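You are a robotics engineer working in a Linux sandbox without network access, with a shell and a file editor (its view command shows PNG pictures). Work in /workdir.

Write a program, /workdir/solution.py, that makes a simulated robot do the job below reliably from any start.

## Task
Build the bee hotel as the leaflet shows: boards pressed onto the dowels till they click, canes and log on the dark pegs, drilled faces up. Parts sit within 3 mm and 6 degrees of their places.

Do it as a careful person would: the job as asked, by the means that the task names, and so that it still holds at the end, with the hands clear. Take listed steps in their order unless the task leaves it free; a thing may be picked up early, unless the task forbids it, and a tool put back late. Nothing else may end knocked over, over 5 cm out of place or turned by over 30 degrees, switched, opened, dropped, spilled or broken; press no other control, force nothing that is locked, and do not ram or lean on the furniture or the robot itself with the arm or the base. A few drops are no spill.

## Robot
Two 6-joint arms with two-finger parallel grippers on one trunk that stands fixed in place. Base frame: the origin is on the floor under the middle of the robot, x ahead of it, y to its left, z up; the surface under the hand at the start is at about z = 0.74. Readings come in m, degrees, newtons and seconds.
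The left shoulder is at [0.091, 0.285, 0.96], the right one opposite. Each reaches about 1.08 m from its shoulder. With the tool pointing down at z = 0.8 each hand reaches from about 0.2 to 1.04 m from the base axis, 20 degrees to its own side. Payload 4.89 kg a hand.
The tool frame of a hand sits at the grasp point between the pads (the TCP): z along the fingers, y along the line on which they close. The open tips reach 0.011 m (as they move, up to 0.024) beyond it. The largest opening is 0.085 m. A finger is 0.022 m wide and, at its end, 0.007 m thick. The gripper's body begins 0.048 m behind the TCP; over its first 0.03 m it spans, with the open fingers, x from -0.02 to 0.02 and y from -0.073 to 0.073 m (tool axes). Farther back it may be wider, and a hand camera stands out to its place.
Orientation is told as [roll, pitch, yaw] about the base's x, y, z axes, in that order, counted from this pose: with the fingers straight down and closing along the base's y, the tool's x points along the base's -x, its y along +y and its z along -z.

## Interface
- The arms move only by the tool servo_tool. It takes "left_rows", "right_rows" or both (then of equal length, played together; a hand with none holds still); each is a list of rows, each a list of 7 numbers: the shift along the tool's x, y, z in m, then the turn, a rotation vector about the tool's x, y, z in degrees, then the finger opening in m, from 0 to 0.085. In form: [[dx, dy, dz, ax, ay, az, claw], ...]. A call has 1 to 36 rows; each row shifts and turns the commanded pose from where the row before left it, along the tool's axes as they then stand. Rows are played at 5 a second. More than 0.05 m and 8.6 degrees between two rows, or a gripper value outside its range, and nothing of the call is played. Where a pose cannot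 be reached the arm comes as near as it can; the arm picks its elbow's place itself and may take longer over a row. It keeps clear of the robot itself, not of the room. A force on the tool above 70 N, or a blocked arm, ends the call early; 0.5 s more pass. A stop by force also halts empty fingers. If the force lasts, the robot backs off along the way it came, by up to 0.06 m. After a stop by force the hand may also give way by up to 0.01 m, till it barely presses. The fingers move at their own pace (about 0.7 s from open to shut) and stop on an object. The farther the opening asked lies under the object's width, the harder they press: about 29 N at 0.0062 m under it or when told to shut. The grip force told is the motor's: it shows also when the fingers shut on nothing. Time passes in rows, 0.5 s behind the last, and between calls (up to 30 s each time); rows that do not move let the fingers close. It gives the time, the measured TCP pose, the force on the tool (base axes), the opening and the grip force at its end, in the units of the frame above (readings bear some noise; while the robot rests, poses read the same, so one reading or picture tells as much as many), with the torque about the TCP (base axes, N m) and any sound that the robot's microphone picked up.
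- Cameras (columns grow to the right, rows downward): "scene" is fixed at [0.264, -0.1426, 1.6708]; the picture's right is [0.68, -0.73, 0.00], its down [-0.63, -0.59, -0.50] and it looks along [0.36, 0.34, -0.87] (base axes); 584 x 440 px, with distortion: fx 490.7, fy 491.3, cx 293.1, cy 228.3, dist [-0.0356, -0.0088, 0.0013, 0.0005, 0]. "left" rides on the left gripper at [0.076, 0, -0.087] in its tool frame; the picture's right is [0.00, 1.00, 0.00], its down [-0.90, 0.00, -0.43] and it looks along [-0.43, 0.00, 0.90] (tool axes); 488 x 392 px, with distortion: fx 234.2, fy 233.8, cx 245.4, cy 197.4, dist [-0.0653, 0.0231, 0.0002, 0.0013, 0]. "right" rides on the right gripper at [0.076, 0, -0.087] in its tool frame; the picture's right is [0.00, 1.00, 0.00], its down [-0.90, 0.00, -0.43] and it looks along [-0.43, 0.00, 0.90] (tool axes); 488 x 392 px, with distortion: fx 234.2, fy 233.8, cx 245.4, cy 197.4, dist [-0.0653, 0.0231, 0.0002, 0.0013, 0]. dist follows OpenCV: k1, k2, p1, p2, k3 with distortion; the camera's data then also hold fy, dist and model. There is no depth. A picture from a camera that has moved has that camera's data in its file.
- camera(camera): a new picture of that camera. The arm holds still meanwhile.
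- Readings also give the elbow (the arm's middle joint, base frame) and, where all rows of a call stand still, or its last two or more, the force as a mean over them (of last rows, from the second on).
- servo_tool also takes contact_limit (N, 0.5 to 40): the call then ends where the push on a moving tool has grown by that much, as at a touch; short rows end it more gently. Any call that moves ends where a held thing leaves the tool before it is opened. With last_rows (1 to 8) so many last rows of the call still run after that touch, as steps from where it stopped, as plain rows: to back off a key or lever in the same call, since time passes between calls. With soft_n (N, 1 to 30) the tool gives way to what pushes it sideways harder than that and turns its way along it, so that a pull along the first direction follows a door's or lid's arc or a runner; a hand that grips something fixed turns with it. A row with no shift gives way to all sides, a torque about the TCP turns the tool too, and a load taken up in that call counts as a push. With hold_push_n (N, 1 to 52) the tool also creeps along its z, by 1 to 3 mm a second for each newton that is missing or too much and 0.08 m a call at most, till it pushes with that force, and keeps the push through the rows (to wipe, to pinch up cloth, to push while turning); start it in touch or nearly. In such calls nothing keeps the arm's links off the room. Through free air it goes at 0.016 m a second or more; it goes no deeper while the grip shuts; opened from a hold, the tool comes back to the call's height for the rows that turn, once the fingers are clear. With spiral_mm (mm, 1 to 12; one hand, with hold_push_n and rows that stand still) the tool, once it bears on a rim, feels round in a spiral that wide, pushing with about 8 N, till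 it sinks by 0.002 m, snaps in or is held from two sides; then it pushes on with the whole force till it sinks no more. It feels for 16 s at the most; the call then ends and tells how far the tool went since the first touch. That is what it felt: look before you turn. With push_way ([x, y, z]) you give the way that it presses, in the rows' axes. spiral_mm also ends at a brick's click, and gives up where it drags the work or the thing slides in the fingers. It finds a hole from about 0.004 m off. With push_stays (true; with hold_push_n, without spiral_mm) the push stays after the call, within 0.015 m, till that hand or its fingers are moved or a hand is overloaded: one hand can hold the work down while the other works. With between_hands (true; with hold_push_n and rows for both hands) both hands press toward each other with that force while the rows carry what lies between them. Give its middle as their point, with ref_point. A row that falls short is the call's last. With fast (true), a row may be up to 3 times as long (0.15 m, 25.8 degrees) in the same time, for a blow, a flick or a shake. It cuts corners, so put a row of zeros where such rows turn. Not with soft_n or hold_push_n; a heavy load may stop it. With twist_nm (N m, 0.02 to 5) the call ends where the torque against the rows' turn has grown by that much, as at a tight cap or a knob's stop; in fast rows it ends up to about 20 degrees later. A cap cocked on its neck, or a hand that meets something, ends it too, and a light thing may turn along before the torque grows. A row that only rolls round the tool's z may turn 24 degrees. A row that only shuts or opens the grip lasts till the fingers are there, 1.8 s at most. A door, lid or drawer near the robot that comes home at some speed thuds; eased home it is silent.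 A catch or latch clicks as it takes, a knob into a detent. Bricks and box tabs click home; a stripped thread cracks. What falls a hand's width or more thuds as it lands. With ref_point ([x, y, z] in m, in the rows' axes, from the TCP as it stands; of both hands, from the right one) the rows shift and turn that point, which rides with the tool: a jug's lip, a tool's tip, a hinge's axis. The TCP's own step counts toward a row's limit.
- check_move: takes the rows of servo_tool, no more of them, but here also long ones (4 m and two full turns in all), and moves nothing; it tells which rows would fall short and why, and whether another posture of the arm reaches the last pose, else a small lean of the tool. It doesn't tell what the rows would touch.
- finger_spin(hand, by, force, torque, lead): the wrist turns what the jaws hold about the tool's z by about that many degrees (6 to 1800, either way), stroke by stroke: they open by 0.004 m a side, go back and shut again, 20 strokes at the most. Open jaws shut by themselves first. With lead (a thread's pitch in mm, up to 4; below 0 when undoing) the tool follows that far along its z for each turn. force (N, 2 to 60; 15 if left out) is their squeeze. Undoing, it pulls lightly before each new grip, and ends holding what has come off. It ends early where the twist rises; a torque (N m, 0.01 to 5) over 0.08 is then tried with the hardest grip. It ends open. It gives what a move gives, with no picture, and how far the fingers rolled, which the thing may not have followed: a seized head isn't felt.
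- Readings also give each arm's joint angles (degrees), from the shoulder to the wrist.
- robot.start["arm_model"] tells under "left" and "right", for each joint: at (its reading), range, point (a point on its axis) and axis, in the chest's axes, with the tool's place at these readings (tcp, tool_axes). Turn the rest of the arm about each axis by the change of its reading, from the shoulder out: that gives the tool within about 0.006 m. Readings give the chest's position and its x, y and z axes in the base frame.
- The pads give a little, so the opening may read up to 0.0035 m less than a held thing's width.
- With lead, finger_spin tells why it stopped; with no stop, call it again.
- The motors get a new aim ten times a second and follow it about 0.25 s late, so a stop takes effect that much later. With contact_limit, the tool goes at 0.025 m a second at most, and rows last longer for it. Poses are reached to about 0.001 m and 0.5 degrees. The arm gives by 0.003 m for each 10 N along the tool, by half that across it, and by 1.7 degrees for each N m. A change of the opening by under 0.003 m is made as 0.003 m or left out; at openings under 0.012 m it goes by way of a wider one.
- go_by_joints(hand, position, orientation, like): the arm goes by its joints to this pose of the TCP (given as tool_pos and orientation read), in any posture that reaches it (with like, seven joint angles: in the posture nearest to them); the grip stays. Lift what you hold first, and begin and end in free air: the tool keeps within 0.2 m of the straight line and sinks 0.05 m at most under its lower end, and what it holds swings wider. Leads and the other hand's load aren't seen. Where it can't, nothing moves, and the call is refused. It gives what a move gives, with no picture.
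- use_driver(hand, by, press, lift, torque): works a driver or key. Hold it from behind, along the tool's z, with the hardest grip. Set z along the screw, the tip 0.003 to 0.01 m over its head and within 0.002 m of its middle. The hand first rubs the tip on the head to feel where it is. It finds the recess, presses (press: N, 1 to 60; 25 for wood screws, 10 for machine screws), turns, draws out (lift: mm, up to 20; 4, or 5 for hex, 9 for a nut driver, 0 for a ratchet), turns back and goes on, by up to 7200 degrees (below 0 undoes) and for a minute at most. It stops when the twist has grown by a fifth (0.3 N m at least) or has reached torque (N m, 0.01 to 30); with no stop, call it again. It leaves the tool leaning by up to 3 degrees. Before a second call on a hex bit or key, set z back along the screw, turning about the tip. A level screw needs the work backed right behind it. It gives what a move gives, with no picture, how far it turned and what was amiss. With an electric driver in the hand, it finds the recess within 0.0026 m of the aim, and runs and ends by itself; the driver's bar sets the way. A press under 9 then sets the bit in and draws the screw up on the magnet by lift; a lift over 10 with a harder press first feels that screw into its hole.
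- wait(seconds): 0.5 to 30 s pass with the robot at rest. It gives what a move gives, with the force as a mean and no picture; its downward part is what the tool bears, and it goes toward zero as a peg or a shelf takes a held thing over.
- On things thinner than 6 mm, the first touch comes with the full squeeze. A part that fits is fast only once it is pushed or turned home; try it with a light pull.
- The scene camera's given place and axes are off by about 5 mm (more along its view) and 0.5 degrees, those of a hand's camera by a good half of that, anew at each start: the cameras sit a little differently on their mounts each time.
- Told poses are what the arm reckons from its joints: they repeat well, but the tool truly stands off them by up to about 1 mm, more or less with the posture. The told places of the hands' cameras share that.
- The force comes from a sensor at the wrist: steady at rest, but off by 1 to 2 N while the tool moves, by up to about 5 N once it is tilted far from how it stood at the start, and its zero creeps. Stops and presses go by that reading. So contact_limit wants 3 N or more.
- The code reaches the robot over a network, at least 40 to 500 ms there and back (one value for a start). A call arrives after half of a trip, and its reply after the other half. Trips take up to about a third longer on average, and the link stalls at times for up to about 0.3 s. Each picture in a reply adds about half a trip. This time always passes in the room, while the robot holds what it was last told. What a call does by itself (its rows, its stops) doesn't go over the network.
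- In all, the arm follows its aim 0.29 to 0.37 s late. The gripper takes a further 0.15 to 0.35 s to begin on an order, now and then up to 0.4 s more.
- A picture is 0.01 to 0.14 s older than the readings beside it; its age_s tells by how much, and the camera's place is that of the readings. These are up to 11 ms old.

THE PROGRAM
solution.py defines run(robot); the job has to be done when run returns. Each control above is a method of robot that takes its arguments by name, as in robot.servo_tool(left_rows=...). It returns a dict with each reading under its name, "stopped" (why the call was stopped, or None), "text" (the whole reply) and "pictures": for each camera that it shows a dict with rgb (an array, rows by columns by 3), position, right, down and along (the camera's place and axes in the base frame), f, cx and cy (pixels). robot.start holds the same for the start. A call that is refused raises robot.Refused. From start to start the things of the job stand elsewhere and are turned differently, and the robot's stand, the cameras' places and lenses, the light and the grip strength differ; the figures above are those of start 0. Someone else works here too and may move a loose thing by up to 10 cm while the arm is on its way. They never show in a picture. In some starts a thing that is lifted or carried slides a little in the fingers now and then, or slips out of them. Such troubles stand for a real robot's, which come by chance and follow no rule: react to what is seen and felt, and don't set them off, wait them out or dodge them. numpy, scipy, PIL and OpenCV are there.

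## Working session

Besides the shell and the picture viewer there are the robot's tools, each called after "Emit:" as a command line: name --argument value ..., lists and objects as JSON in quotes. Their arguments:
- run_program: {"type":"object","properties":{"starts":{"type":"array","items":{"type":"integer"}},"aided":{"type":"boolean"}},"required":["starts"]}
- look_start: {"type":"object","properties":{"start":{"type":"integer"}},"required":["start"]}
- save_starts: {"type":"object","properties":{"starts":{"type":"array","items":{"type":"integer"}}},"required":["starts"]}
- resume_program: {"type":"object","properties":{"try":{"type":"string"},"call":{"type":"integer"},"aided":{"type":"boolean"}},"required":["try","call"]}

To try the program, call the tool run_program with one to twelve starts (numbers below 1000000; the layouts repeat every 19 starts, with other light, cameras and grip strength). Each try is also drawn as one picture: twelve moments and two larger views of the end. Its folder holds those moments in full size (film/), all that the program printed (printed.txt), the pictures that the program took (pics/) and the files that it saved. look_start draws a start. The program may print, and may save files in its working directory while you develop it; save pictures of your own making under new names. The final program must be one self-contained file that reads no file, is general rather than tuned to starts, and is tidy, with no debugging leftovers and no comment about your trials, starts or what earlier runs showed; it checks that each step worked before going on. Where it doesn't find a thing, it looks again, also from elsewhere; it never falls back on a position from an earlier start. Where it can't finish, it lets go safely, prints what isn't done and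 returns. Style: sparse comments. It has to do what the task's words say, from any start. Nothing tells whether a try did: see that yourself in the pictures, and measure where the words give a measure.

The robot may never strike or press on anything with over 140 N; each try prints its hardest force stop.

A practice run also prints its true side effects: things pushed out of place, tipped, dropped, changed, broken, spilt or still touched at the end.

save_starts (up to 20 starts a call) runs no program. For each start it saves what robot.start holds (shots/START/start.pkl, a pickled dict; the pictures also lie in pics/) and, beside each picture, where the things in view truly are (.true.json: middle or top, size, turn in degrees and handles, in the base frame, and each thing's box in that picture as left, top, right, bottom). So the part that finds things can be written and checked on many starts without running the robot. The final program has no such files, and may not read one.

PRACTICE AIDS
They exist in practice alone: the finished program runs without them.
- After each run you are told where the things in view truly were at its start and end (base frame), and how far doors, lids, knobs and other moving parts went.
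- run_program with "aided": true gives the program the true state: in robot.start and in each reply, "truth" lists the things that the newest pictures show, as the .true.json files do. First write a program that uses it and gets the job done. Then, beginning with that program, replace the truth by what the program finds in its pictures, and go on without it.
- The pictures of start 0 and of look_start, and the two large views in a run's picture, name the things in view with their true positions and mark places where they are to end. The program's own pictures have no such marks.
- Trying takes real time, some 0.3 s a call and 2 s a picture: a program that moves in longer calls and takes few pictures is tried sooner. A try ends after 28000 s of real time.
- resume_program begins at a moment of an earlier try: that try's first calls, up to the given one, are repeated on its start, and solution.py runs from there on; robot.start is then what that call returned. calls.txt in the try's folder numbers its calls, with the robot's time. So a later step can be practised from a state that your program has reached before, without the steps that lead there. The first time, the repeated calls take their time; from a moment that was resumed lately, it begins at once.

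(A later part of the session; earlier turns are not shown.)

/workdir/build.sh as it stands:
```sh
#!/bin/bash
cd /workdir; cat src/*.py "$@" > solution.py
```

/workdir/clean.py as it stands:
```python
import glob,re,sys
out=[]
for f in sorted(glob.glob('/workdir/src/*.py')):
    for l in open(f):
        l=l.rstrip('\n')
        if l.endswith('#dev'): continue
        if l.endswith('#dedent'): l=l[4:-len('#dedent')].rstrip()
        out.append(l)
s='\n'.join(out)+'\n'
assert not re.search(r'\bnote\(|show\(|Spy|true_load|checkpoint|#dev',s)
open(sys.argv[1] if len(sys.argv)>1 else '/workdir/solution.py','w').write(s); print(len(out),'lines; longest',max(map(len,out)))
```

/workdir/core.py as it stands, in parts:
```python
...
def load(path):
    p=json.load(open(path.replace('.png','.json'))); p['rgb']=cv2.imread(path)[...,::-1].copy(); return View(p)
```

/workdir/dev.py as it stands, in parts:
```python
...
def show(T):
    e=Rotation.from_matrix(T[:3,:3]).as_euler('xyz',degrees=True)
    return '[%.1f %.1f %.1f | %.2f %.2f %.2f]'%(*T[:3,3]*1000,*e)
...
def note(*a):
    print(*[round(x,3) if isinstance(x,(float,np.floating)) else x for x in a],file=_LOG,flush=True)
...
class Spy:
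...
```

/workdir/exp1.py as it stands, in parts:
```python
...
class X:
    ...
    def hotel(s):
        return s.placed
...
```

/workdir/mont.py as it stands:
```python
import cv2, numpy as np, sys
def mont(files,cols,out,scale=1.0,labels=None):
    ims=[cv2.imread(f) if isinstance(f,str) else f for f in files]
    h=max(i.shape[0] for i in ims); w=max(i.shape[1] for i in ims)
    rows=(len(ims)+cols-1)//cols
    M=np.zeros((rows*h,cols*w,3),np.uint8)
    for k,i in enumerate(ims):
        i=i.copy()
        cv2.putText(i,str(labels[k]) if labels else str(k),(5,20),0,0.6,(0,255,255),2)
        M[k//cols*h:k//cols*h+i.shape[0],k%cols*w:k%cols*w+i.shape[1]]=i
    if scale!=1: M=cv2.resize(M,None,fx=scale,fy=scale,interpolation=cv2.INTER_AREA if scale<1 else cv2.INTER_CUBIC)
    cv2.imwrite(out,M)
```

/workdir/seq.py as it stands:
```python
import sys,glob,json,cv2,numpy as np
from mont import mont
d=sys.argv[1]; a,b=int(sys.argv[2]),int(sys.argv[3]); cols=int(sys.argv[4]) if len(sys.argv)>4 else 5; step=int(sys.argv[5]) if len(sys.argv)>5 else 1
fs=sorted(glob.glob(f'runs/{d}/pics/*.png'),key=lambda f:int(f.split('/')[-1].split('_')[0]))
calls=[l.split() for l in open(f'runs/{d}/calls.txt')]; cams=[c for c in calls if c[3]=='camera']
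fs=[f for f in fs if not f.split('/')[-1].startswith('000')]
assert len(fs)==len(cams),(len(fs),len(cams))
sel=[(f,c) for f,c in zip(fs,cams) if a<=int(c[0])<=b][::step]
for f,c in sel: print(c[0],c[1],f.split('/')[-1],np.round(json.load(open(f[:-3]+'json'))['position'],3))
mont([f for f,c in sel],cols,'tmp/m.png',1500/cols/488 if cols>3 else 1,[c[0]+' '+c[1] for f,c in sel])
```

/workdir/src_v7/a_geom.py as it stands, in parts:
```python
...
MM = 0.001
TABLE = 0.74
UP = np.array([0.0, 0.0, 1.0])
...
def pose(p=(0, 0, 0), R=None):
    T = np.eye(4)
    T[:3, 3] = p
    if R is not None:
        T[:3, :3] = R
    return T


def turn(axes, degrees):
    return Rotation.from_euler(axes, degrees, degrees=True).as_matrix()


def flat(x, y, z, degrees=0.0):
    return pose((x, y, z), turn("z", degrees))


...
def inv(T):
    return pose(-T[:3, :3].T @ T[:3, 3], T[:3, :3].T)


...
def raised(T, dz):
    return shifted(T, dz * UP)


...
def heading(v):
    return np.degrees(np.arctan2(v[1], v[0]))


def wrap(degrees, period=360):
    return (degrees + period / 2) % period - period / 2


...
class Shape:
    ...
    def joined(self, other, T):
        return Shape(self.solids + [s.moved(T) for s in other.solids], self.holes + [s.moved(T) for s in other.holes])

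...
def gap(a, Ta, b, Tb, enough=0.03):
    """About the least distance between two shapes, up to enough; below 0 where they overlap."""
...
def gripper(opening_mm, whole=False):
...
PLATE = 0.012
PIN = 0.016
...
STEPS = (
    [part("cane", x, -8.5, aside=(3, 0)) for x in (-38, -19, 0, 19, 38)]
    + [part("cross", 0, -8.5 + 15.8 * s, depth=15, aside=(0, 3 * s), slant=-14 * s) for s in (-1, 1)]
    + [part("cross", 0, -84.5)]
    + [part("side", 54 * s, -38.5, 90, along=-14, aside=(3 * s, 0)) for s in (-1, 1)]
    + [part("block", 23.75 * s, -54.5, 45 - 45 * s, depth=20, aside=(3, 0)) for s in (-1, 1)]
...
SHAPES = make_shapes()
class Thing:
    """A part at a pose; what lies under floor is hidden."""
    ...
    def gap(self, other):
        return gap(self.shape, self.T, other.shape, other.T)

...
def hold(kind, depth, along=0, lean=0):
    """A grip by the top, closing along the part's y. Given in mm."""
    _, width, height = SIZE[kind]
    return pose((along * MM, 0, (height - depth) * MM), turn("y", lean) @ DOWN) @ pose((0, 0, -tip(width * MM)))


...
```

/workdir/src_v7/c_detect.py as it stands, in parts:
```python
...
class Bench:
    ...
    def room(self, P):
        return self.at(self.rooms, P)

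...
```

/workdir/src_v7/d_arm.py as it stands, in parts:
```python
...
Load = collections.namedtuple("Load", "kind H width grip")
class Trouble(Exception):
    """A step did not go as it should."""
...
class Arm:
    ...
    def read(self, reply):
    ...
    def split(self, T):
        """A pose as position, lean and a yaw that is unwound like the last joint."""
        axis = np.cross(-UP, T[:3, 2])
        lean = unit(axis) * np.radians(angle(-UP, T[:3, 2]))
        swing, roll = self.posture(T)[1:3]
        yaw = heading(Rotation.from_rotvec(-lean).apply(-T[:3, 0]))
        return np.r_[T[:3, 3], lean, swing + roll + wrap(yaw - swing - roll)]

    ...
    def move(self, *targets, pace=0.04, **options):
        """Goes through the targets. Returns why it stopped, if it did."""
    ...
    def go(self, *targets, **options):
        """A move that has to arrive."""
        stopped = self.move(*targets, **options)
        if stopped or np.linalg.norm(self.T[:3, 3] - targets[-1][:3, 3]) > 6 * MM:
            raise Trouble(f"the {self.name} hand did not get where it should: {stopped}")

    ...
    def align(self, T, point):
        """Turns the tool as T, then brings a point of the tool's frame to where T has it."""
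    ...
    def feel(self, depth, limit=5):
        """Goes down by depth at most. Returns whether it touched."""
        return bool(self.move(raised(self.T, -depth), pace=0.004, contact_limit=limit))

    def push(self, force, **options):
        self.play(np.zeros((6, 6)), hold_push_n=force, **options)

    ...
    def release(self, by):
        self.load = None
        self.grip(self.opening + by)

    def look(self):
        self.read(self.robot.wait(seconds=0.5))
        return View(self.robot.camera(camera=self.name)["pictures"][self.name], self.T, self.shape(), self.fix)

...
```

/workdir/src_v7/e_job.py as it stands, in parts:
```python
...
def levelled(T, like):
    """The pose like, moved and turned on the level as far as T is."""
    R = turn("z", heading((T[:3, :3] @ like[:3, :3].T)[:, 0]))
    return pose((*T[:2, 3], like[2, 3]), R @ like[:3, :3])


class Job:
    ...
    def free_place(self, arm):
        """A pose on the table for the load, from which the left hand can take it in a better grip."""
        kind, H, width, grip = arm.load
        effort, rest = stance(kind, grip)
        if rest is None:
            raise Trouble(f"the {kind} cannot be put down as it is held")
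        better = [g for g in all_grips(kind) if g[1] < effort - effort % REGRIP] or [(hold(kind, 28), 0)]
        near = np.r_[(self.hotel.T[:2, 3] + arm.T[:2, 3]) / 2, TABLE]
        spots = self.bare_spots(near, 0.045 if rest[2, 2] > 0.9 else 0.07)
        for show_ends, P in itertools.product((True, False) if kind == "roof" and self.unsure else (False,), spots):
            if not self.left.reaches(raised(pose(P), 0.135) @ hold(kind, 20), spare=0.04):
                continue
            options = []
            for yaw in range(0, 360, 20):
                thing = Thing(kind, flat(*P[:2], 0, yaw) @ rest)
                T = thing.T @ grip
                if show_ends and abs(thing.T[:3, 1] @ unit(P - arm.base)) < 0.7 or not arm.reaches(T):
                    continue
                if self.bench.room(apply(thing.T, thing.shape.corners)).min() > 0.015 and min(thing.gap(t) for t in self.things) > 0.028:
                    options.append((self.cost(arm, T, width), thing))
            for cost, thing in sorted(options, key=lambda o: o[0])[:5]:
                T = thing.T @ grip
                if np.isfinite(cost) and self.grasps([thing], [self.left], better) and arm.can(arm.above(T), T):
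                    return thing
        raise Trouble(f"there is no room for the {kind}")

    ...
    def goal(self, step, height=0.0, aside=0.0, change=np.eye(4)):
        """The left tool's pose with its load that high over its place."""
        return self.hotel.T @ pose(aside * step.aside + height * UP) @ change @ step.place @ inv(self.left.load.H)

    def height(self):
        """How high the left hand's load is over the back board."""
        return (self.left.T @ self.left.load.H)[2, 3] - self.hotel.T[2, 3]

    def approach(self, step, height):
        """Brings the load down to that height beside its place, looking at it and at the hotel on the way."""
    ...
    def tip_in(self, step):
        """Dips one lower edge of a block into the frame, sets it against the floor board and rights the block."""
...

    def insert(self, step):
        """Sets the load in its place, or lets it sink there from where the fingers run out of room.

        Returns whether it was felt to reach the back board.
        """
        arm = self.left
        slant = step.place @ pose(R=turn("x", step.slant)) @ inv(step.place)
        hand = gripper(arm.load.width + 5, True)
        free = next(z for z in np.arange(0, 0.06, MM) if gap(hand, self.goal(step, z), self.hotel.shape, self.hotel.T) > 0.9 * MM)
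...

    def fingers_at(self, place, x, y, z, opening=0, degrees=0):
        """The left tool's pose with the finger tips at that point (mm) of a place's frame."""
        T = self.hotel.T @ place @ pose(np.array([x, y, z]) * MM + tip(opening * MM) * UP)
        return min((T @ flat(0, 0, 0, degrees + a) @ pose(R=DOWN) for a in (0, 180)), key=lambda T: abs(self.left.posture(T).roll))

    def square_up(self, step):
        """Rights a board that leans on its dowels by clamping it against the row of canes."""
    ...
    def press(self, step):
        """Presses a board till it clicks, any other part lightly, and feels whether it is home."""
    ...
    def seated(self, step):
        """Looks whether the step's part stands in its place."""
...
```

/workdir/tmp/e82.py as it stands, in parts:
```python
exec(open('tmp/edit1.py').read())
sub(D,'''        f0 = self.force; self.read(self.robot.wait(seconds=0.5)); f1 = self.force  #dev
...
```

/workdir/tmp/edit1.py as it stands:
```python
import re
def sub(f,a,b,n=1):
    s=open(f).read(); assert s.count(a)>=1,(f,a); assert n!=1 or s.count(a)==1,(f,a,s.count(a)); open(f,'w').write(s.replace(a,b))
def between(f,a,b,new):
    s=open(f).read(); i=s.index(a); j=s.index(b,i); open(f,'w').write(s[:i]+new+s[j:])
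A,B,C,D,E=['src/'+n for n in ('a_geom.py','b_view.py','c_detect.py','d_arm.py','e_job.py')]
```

```bash
cd /workdir && export OMP_NUM_THREADS=1 && python3 - <<'EOF'
import glob,json,numpy as np
d='046_start1033'
fs=sorted(glob.glob(f'runs/{d}/pics/*.png'),key=lambda f:int(f.split('/')[-1].split('_')[0]))
calls=[l.split() for l in open(f'runs/{d}/calls.txt')]; cams=[c for c in calls if c[3]=='camera']
fs=[f for f in fs if not f.split('/')[-1].startswith('000')]
for f,c in zip(fs,cams):
    if 'right' in f and int(c[0])>50 and int(c[0])<620: print(c[0],c[1],f.split('/')[-1],np.round(json.load(open(f[:-3]+'json'))['position'],3))
EOF
```

```text
424 675.7 467_right.png [ 0.64  -0.203  0.969]
449 732.6 493_right.png [ 0.483 -0.108  1.136]
452 735.9 496_right.png [ 0.684 -0.11   1.138]
455 739.3 500_right.png [ 0.684 -0.329  1.136]
458 742.7 503_right.png [ 0.484 -0.329  1.136]
481 806.3 527_right.png [ 0.609 -0.213  0.953]
484 810.9 530_right.png [ 0.492 -0.311  0.967]
487 815.4 533_right.png [ 0.504 -0.456  0.969]
490 820.1 536_right.png [ 0.637 -0.534  0.952]
501 859.9 548_right.png [ 0.612 -0.227  0.936]
504 864.5 551_right.png [ 0.491 -0.321  0.949]
507 869.0 554_right.png [ 0.501 -0.466  0.949]
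510 873.6 557_right.png [ 0.629 -0.546  0.936]
514 892.1 562_right.png [ 0.576 -0.294  1.073]
517 896.9 565_right.png [ 0.612 -0.44   1.11 ]
520 900.1 568_right.png [ 0.444 -0.434  1.057]
523 904.8 571_right.png [ 0.566 -0.583  1.073]
526 924.5 574_right.png [ 0.631 -0.286  0.965]
529 929.2 577_right.png [ 0.503 -0.368  0.978]
532 933.6 580_right.png [ 0.496 -0.513  0.977]
535 938.4 584_right.png [ 0.616 -0.606  0.964]
538 954.2 587_right.png [ 0.637 -0.282  0.934]
541 958.9 590_right.png [ 0.509 -0.367  0.946]
544 963.3 593_right.png [ 0.503 -0.509  0.947]
547 968.0 596_right.png [ 0.624 -0.602  0.932]
550 982.0 599_right.png [0.482 0.068 1.136]
553 985.4 602_right.png [0.683 0.068 1.138]
556 988.8 606_right.png [ 0.684 -0.152  1.137]
559 992.3 609_right.png [ 0.483 -0.151  1.137]
594 1096.2 645_right.png [ 0.624 -0.243  0.935]
597 1100.9 648_right.png [ 0.504 -0.334  0.948]
600 1105.3 651_right.png [ 0.506 -0.479  0.947]
603 1110.0 655_right.png [ 0.634 -0.562  0.936]
607 1127.3 659_right.png [ 0.587 -0.31   1.074]
610 1132.2 662_right.png [ 0.62  -0.456  1.11 ]
613 1135.5 665_right.png [ 0.452 -0.445  1.059]
616 1140.2 668_right.png [ 0.57  -0.598  1.073]
619 1159.7 671_right.png [ 0.639 -0.288  0.934]
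```

View /workdir/runs/046_start1033/film.png

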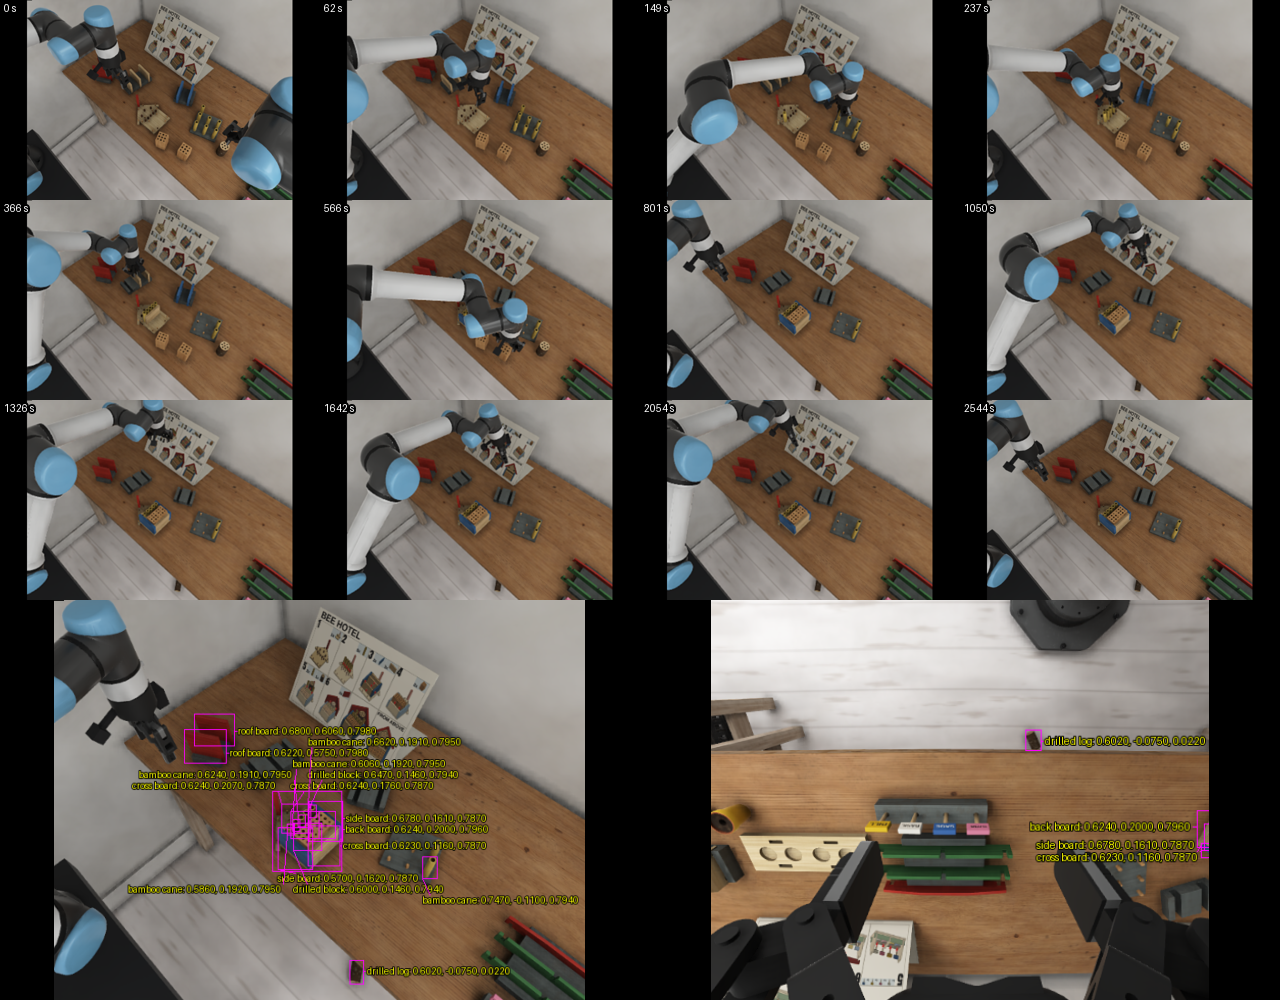

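```bash
cd /workdir && export OMP_NUM_THREADS=1 && sed -n 420,448p runs/046_start1033/calls.txt | tr '\n' ';'; echo; python3 seq.py 046_start1033 420 460 5
```

```text
420 667.8 s camera;421 671.3 s servo_tool;422 674.6 s servo_tool;423 675.6 s wait;424 675.7 s camera;425 676.7 s servo_tool;426 680.2 s servo_tool;427 682.2 s servo_tool;428 683.7 s servo_tool;429 684.1 s check_move;430 687.1 s servo_tool;431 688.8 s servo_tool;432 690.8 s servo_tool;433 694.3 s servo_tool;434 698.5 s servo_tool;435 699.6 s wait;436 699.7 s camera;437 703.4 s servo_tool;438 704.5 s wait;439 704.5 s camera;440 707.3 s servo_tool;441 708.4 s wait;442 708.4 s camera;443 711.9 s servo_tool;444 713.0 s wait;445 713.1 s camera;446 728.6 s servo_tool;447 731.5 s servo_tool;448 732.6 s wait;
420 667.8 463_left.png [0.576 0.149 0.983]
424 675.7 467_right.png [ 0.64  -0.203  0.969]
436 699.7 480_left.png [0.704 0.153 1.072]
439 704.5 483_left.png [0.63  0.026 1.106]
442 708.4 486_left.png [0.518 0.104 1.058]
445 713.1 489_left.png [ 0.539 -0.086  1.073]
449 732.6 493_right.png [ 0.483 -0.108  1.136]
452 735.9 496_right.png [ 0.684 -0.11   1.138]
455 739.3 500_right.png [ 0.684 -0.329  1.136]
458 742.7 503_right.png [ 0.484 -0.329  1.136]
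```

View /workdir/tmp/m.png

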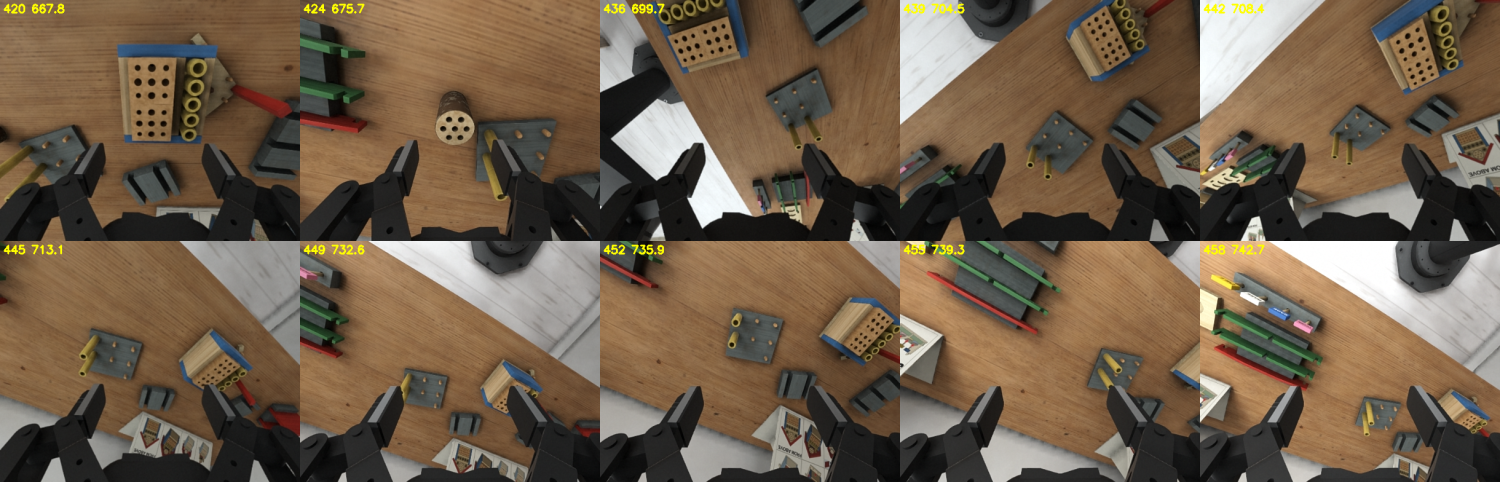

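```bash
cd /workdir && cat > tmp/e1.py <<'EOF'
exec(open('tmp/edit1.py').read())
sub(D,'''    def look(self):
        self.read(self.robot.wait(seconds=0.5))
''','''    def pause(self):
        """Lets the arm come to rest. Returns the weight that it bears."""
        self.read(self.robot.wait(seconds=0.5))
        return -self.force[2]

    def look(self):
        self.pause()
''')
s=open(E).read()
a=s.index('    def insert(self, step):'); b=s.index('    def fingers_at(')
new='''    def sink(self, step, end, enough):
        """Lowers the load toward the height end, and feels round for its seat where it stops above enough."""
        arm = self.left
        arm.feel(self.height() - end, 4 if step.slant else 6)
        note("felt", 1, self.height() * 1000, arm.force)  #dev
        if self.height() > enough:
            arm.push(10, spiral_mm=3, push_way=(-arm.T[2, :3]).tolist())
            note("spiral", self.height() * 1000, arm.force)  #dev
        if self.height() > enough:
            arm.feel(self.height() - end, 8)
        if self.height() > enough:
            raise Trouble(f"the {step.kind} does not go in")

    def holds_fast(self, tare):
        """Tries the load with a light pull. Where the hotel comes along, that is set back."""
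        arm = self.left
        arm.move(raised(arm.T, 0.01), pace=0.004)
        note("pull", tare, arm.pause())  #dev
        return arm.pause() > tare + 1 and arm.feel(0.014)

    def insert(self, step):
        """Sets the load in its place, or lets it sink there from where the fingers run out of room.

        Returns whether it was felt to reach the back board.
        """
        arm = self.left
        slant = step.place @ pose(R=turn("x", step.slant)) @ inv(step.place)
        hand = gripper(arm.load.width + 5, True)
        free = next(z for z in np.arange(0, 0.06, MM) if gap(hand, self.goal(step, z), self.hotel.shape, self.hotel.T) > 0.9 * MM)
        entry = 0.076 if step.kind == "block" else max(free, PIN + 0.005)
        self.approach(step, entry + 0.002)
        end, enough = free or -0.004, max(free + 0.003, 0.008)
        if step.slant:
            arm.go(self.goal(step, entry, change=slant), pace=0.01)
            entry, end, enough = PIN + 0.004, 0.004, 0.012
        tare, home = arm.pause(), free < 2 * MM
        note("tare", step.kind, tare, "free", free)  #dev
        try:
            if step.kind == "block":
                self.tip_in(step)
            else:
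                arm.align(self.goal(step, entry, change=slant), arm.load.H[:3, 3])
            self.sink(step, end, enough)
        except Trouble:
            if not (arm.load and self.holds_fast(tare)):
                raise
            home = False
        arm.release(0.003 if step.slant else 0.005)
        arm.move(arm.T @ pose((0, 0, -(step.depth + 5) * MM)), pace=0.008)
        if step.slant:
            self.square_up(step)
        return home

'''
open(E,'w').write(s[:a]+new+s[b:])
EOF
python3 tmp/e1.py && grep -n "def hold" -A14 src/*.py | head -40
cat > tmp/p2.py <<'EOF'

def run(robot):
    robot=Spy(robot); job=Job(robot); arm=job.left; arm.claw=0.0
    sh=SHAPES['back']
    for s in STEPS[:6]: sh=sh.joined(SHAPES[s.kind],s.place)
    job.built=list(STEPS[:6]); step=STEPS[6]
    g=hold('cross',step.depth); best=None
    slant = step.place @ pose(R=turn("x", step.slant)) @ inv(step.place)
    for a in (0,180):
        H=inv(g)@flat(0,0,0,a); T=arm.T@H@inv(step.place)@inv(slant)@pose(-(PIN+0.004)*UP)
        if abs(wrap(heading(T[:3,0])-4.5))<20: best=H,T
    H,T=best; print(show(T))
    job.hotel=Thing('back',levelled(T,pose((TABLE+PLATE)*UP)),shape=sh); arm.load=Load('cross',H,12,inv(H))
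    job.approach=lambda *a:None; arm.align=lambda *a:None
    def once(*a,**k): del arm.go
    arm.go=once
    print('home',job.insert(step)); job.press(step); print('seated',job.seated(step),arm.snaps)
    print(open('log.txt').read())
EOF
./build.sh dev.py tmp/p2.py
```

```text
src/a_geom.py:367:def hold(kind, depth, along=0, lean=0):
src/a_geom.py-368-    """A grip by the top, closing along the part's y. Given in mm."""
src/a_geom.py-369-    _, width, height = SIZE[kind]
src/a_geom.py-370-    return pose((along * MM, 0, (height - depth) * MM), turn("y", lean) @ DOWN) @ pose((0, 0, -tip(width * MM)))
src/a_geom.py-371-
src/a_geom.py-372-
src/a_geom.py-373-def breadth(kind, grip):
src/a_geom.py-374-    return SIZE[kind][np.argmax(np.abs(grip[:3, 1]))]
src/a_geom.py-375-
src/a_geom.py-376-
src/a_geom.py-377-def over_table(T, width):
src/a_geom.py-378-    """Whether the hand keeps off the table, shut on that width (mm) and opened from it."""
src/a_geom.py-379-    corners = np.concatenate([gripper(w, True).corners for w in (width, min(width + 18, 85))])
src/a_geom.py-380-    return (apply(T, corners)[:, 2] > TABLE + np.where(corners[:, 2] < -0.04, 8, 0.8) * MM).all()
src/a_geom.py-381-
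--
src/e_job.py:577:    def holds_fast(self, tare):
src/e_job.py-578-        """Tries the load with a light pull. Where the hotel comes along, that is set back."""
src/e_job.py-579-        arm = self.left
src/e_job.py-580-        arm.move(raised(arm.T, 0.01), pace=0.004)
src/e_job.py-581-        note("pull", tare, arm.pause())  #dev
src/e_job.py-582-        return arm.pause() > tare + 1 and arm.feel(0.014)
src/e_job.py-583-
src/e_job.py-584-    def insert(self, step):
src/e_job.py-585-        """Sets the load in its place, or lets it sink there from where the fingers run out of room.
src/e_job.py-586-
src/e_job.py-587-        Returns whether it was felt to reach the back board.
src/e_job.py-588-        """
src/e_job.py-589-        arm = self.left
src/e_job.py-590-        slant = step.place @ pose(R=turn("x", step.slant)) @ inv(step.place)
src/e_job.py-591-        hand = gripper(arm.load.width + 5, True)
```

Emit:
resume_program --try "046_start1027" --call 254 --aided true

```text
start 1027: the program ran to its end; ended at 500 s after 26 calls; force stops 0; side effects: none; picture: runs/048_start1027/film.png
truly, at the start (base frame, m): back board middle [0.832, 0.268, 0.796], turned 4.0 degrees; cross board middle [0.615, 0.428, 0.783], turned -89.0 degrees; cross board middle [0.675, 0.43, 0.783], turned -89.0 degrees; cross board middle [0.735, 0.431, 0.783], turned -89.0 degrees; side board middle [0.704, 0.107, 0.783], turned -78.0 degrees; roof board middle [0.774, 0.594, 0.798], turned -128.0 degrees; side board middle [0.716, 0.048, 0.783], turned -78.0 degrees; roof board middle [0.826, 0.554, 0.798], turned -128.0 degrees; drilled block middle [0.921, 0.035, 0.782], turned 62.0 degrees; drilled block middle [0.644, -0.031, 0.782], turned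 -50.0 degrees; drilled log middle [0.669, 0.284, 0.782], turned -135.0 degrees; bamboo cane middle [0.732, -0.034, 0.794], turned -101.0 degrees; bamboo cane middle [0.723, -0.081, 0.794], turned -101.0 degrees; bamboo cane middle [0.713, -0.128, 0.794], turned -101.0 degrees; bamboo cane middle [0.779, -0.043, 0.794], turned -101.0 degrees; bamboo cane middle [0.77, -0.09, 0.794], turned -101.0 degrees
truly, at the end (base frame, m): back board middle [0.832, 0.268, 0.796], turned 3.0 degrees; cross board middle [0.834, 0.244, 0.787], turned -177.0 degrees; cross board middle [0.832, 0.275, 0.787], turned -177.0 degrees; cross board middle [0.735, 0.431, 0.783], turned -89.0 degrees; side board middle [0.704, 0.107, 0.783], turned -78.0 degrees; roof board middle [0.774, 0.594, 0.798], turned -128.0 degrees; side board middle [0.716, 0.048, 0.783], turned -78.0 degrees; roof board middle [0.826, 0.554, 0.798], turned -128.0 degrees; drilled block middle [0.921, 0.035, 0.782], turned 62.0 degrees; drilled block middle [0.644, -0.031, 0.782], turned -50.0 degrees; drilled log middle [0.669, 0.284, 0.782], turned -135.0 degrees; bamboo cane middle [0.814, 0.258, 0.795], turned -75.0 degrees; bamboo cane middle [0.795, 0.257, 0.795], turned -65.0 degrees; bamboo cane middle [0.833, 0.26, 0.795], turned -64.0 degrees; bamboo cane middle [0.852, 0.261, 0.795], turned -46.0 degrees; bamboo cane middle [0.871, 0.262, 0.795], turned -64.0 degrees
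[833.0 267.8 751.3 | 0.20 0.00 4.50]
home False
seated True 1
tare cross 0.1 free 0.031
      > 444.9 left ['stopped in row 2 (left hand): the force on the tool changed by as much as was asked; the commanded pose now li']
felt 1 18.648 [-0.5 -0.9  0.1]
      > 462.7 left ['the left tool went since the first touch: [-0.0004, 0.0022, -0.0014]']
spiral 12.214 [-5.1 -2.2  8.2]
      > 464.0 left ['stopped in row 3 (left hand): the force on the tool changed by as much as was asked; the commanded pose now li']
pull 0.1 3.2
      > 469.3 left ['stopped in row 4 (left hand): the force on the tool changed by as much as was asked; the commanded pose now li']
hotel [832.6 266.6 752.2 | -0.11 0.14 3.65] 0.922
      > 493.9 left ['stopped in row 11 (left hand): the force on the tool changed by as much as was asked; the commanded pose now l']
press touch 1.417
      > 495.8 left ['heard: snap']
pressed 28 0.317 1
hotel [831.0 268.0 752.1 | 0.23 0.16 3.60] 0.885
seated [-0.08 -0.04 -0.40 | 0.09 0.03 -0.12] 0.789 0.505 true [ 1.4 -0.4  0. ] tilt 0
```

```bash
cd /workdir && python3 clean.py && python3 -m py_compile solution.py && cp solution.py tmp/clean_049.py && rm -rf src_v8 && cp -r src src_v8 && python3 - <<'EOF'
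import ast,re,collections
s=open('solution.py').read(); t=ast.parse(s)
words=collections.Counter(re.findall(r'[A-Za-z_]\w*',s))
for n in ast.walk(t):
    if isinstance(n,(ast.FunctionDef,ast.ClassDef)) and words[n.name]<2 and n.name not in('run','__init__'): print('unused def',n.name)
    if isinstance(n,ast.FunctionDef):
        st={x.id for x in ast.walk(n) if isinstance(x,ast.Name) and isinstance(x.ctx,ast.Store)}
        ld={x.id for x in ast.walk(n) if isinstance(x,ast.Name) and isinstance(x.ctx,ast.Load)}
        if st-ld-{'_'}: print('unused local',n.name,st-ld-{'_'})
for n in t.body:
    if isinstance(n,ast.Assign):
        for x in n.targets:
            if isinstance(x,ast.Name) and words[x.id]<2: print('unused const',x.id)
print([l.strip() for l in s.splitlines() if '#' in l])
print(re.findall(r'.*(?:open\(|truth|pickle|print\(|sleep).*',s))
EOF
diff tmp/clean_046.py solution.py
```

```text
1792 lines; longest 148
unused local free_place {'H'}
['# ---------------------------------------------------------------- poses', '# ---------------------------------------------------------------- shapes', '# ---------------------------------------------------------------- the kit', "# ---------------------------------------------------------------- grips: the tool's pose in the frame of a part", '# ---------------------------------------------------------------- pictures', '# ---------------------------------------------------------------- finding things', "# Brightness, redness and blueness as logarithms: roughly the table's, and against it those of the parts' tops and flanks.", "# The height of each kind's foot where it is laid out, and the height up to which its rack hides it.", '# ---------------------------------------------------------------- arms', '# ----------------------------------------------------------------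 the job', '# ------------------------------------------------------------ getting about', '# ------------------------------------------------------------ finding things', '# ------------------------------------------------------------ fetching', '# ------------------------------------------------------------ building']
['                print(f"part {len(self.built) + 1}: {trouble}")', '        print(f"Stopped: {error}. Not built in:", ", ".join(step.kind for step in STEPS[len(job.built):]))', '        print("The bee hotel is built.")']
1016c1016,1017
<     def look(self):
---
>     def pause(self):
>         """Lets the arm come to rest. Returns the weight that it bears."""
1017a1019,1022
>         return -self.force[2]
> 
>     def look(self):
>         self.pause()
1602a1608,1624
>     def sink(self, step, end, enough):
>         """Lowers the load toward the height end, and feels round for its seat where it stops above enough."""
>         arm = self.left
>         arm.feel(self.height() - end, 4 if step.slant else 6)
>         if self.height() > enough:
>             arm.push(10, spiral_mm=3, push_way=(-arm.T[2, :3]).tolist())
>         if self.height() > enough:
>             arm.feel(self.height() - end, 8)
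>         if self.height() > enough:
>             raise Trouble(f"the {step.kind} does not go in")
> 
>     def holds_fast(self, tare):
>         """Tries the load with a light pull. Where the hotel comes along, that is set back."""
>         arm = self.left
>         arm.move(raised(arm.T, 0.01), pace=0.004)
>         return arm.pause() > tare + 1 and arm.feel(0.014)
> 
1615,1628c1637,1650
<         if step.kind == "block":
<             self.tip_in(step)
<         else:
<             if step.slant:
<                 arm.go(self.goal(step, entry, change=slant), pace=0.01)
<                 entry, end, enough = PIN + 0.004, 0.004, 0.012
<             arm.align(self.goal(step, entry, change=slant), arm.load.H[:3, 3])
<         arm.feel(self.height() - end, 4 if step.slant else 6)
<         if self.height() > enough:
<             arm.push(10, spiral_mm=3, push_way=(-arm.T[2, :3]).tolist())
<         if self.height() > enough:
<             arm.feel(self.height() - end, 8)
<         if self.height() > enough:
<             raise Trouble(f"the {step.kind} does not go in")
---
>         if step.slant:
>             arm.go(self.goal(step, entry, change=slant), pace=0.01)
>             entry, end, enough = PIN + 0.004, 0.004, 0.012
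>         tare, home = arm.pause(), free < 2 * MM
>         try:
>             if step.kind == "block":
>                 self.tip_in(step)
>             else:
>                 arm.align(self.goal(step, entry, change=slant), arm.load.H[:3, 3])
>             self.sink(step, end, enough)
>         except Trouble:
>             if not (arm.load and self.holds_fast(tare)):
>                 raise
>             home = False
1633c1655
<         return free < 2 * MM
---
>         return home
```

```bash
cd /workdir && sed -i 's/        kind, H, width, grip = arm.load$/        kind, _, width, grip = arm.load/' src/e_job.py && python3 clean.py && python3 -m py_compile solution.py && diff tmp/clean_049.py solution.py; cp solution.py tmp/clean_049.py; rm -rf src_v8; cp -r src src_v8
```

```text
1792 lines; longest 148
1346c1346
<         kind, H, width, grip = arm.load
---
>         kind, _, width, grip = arm.load
```

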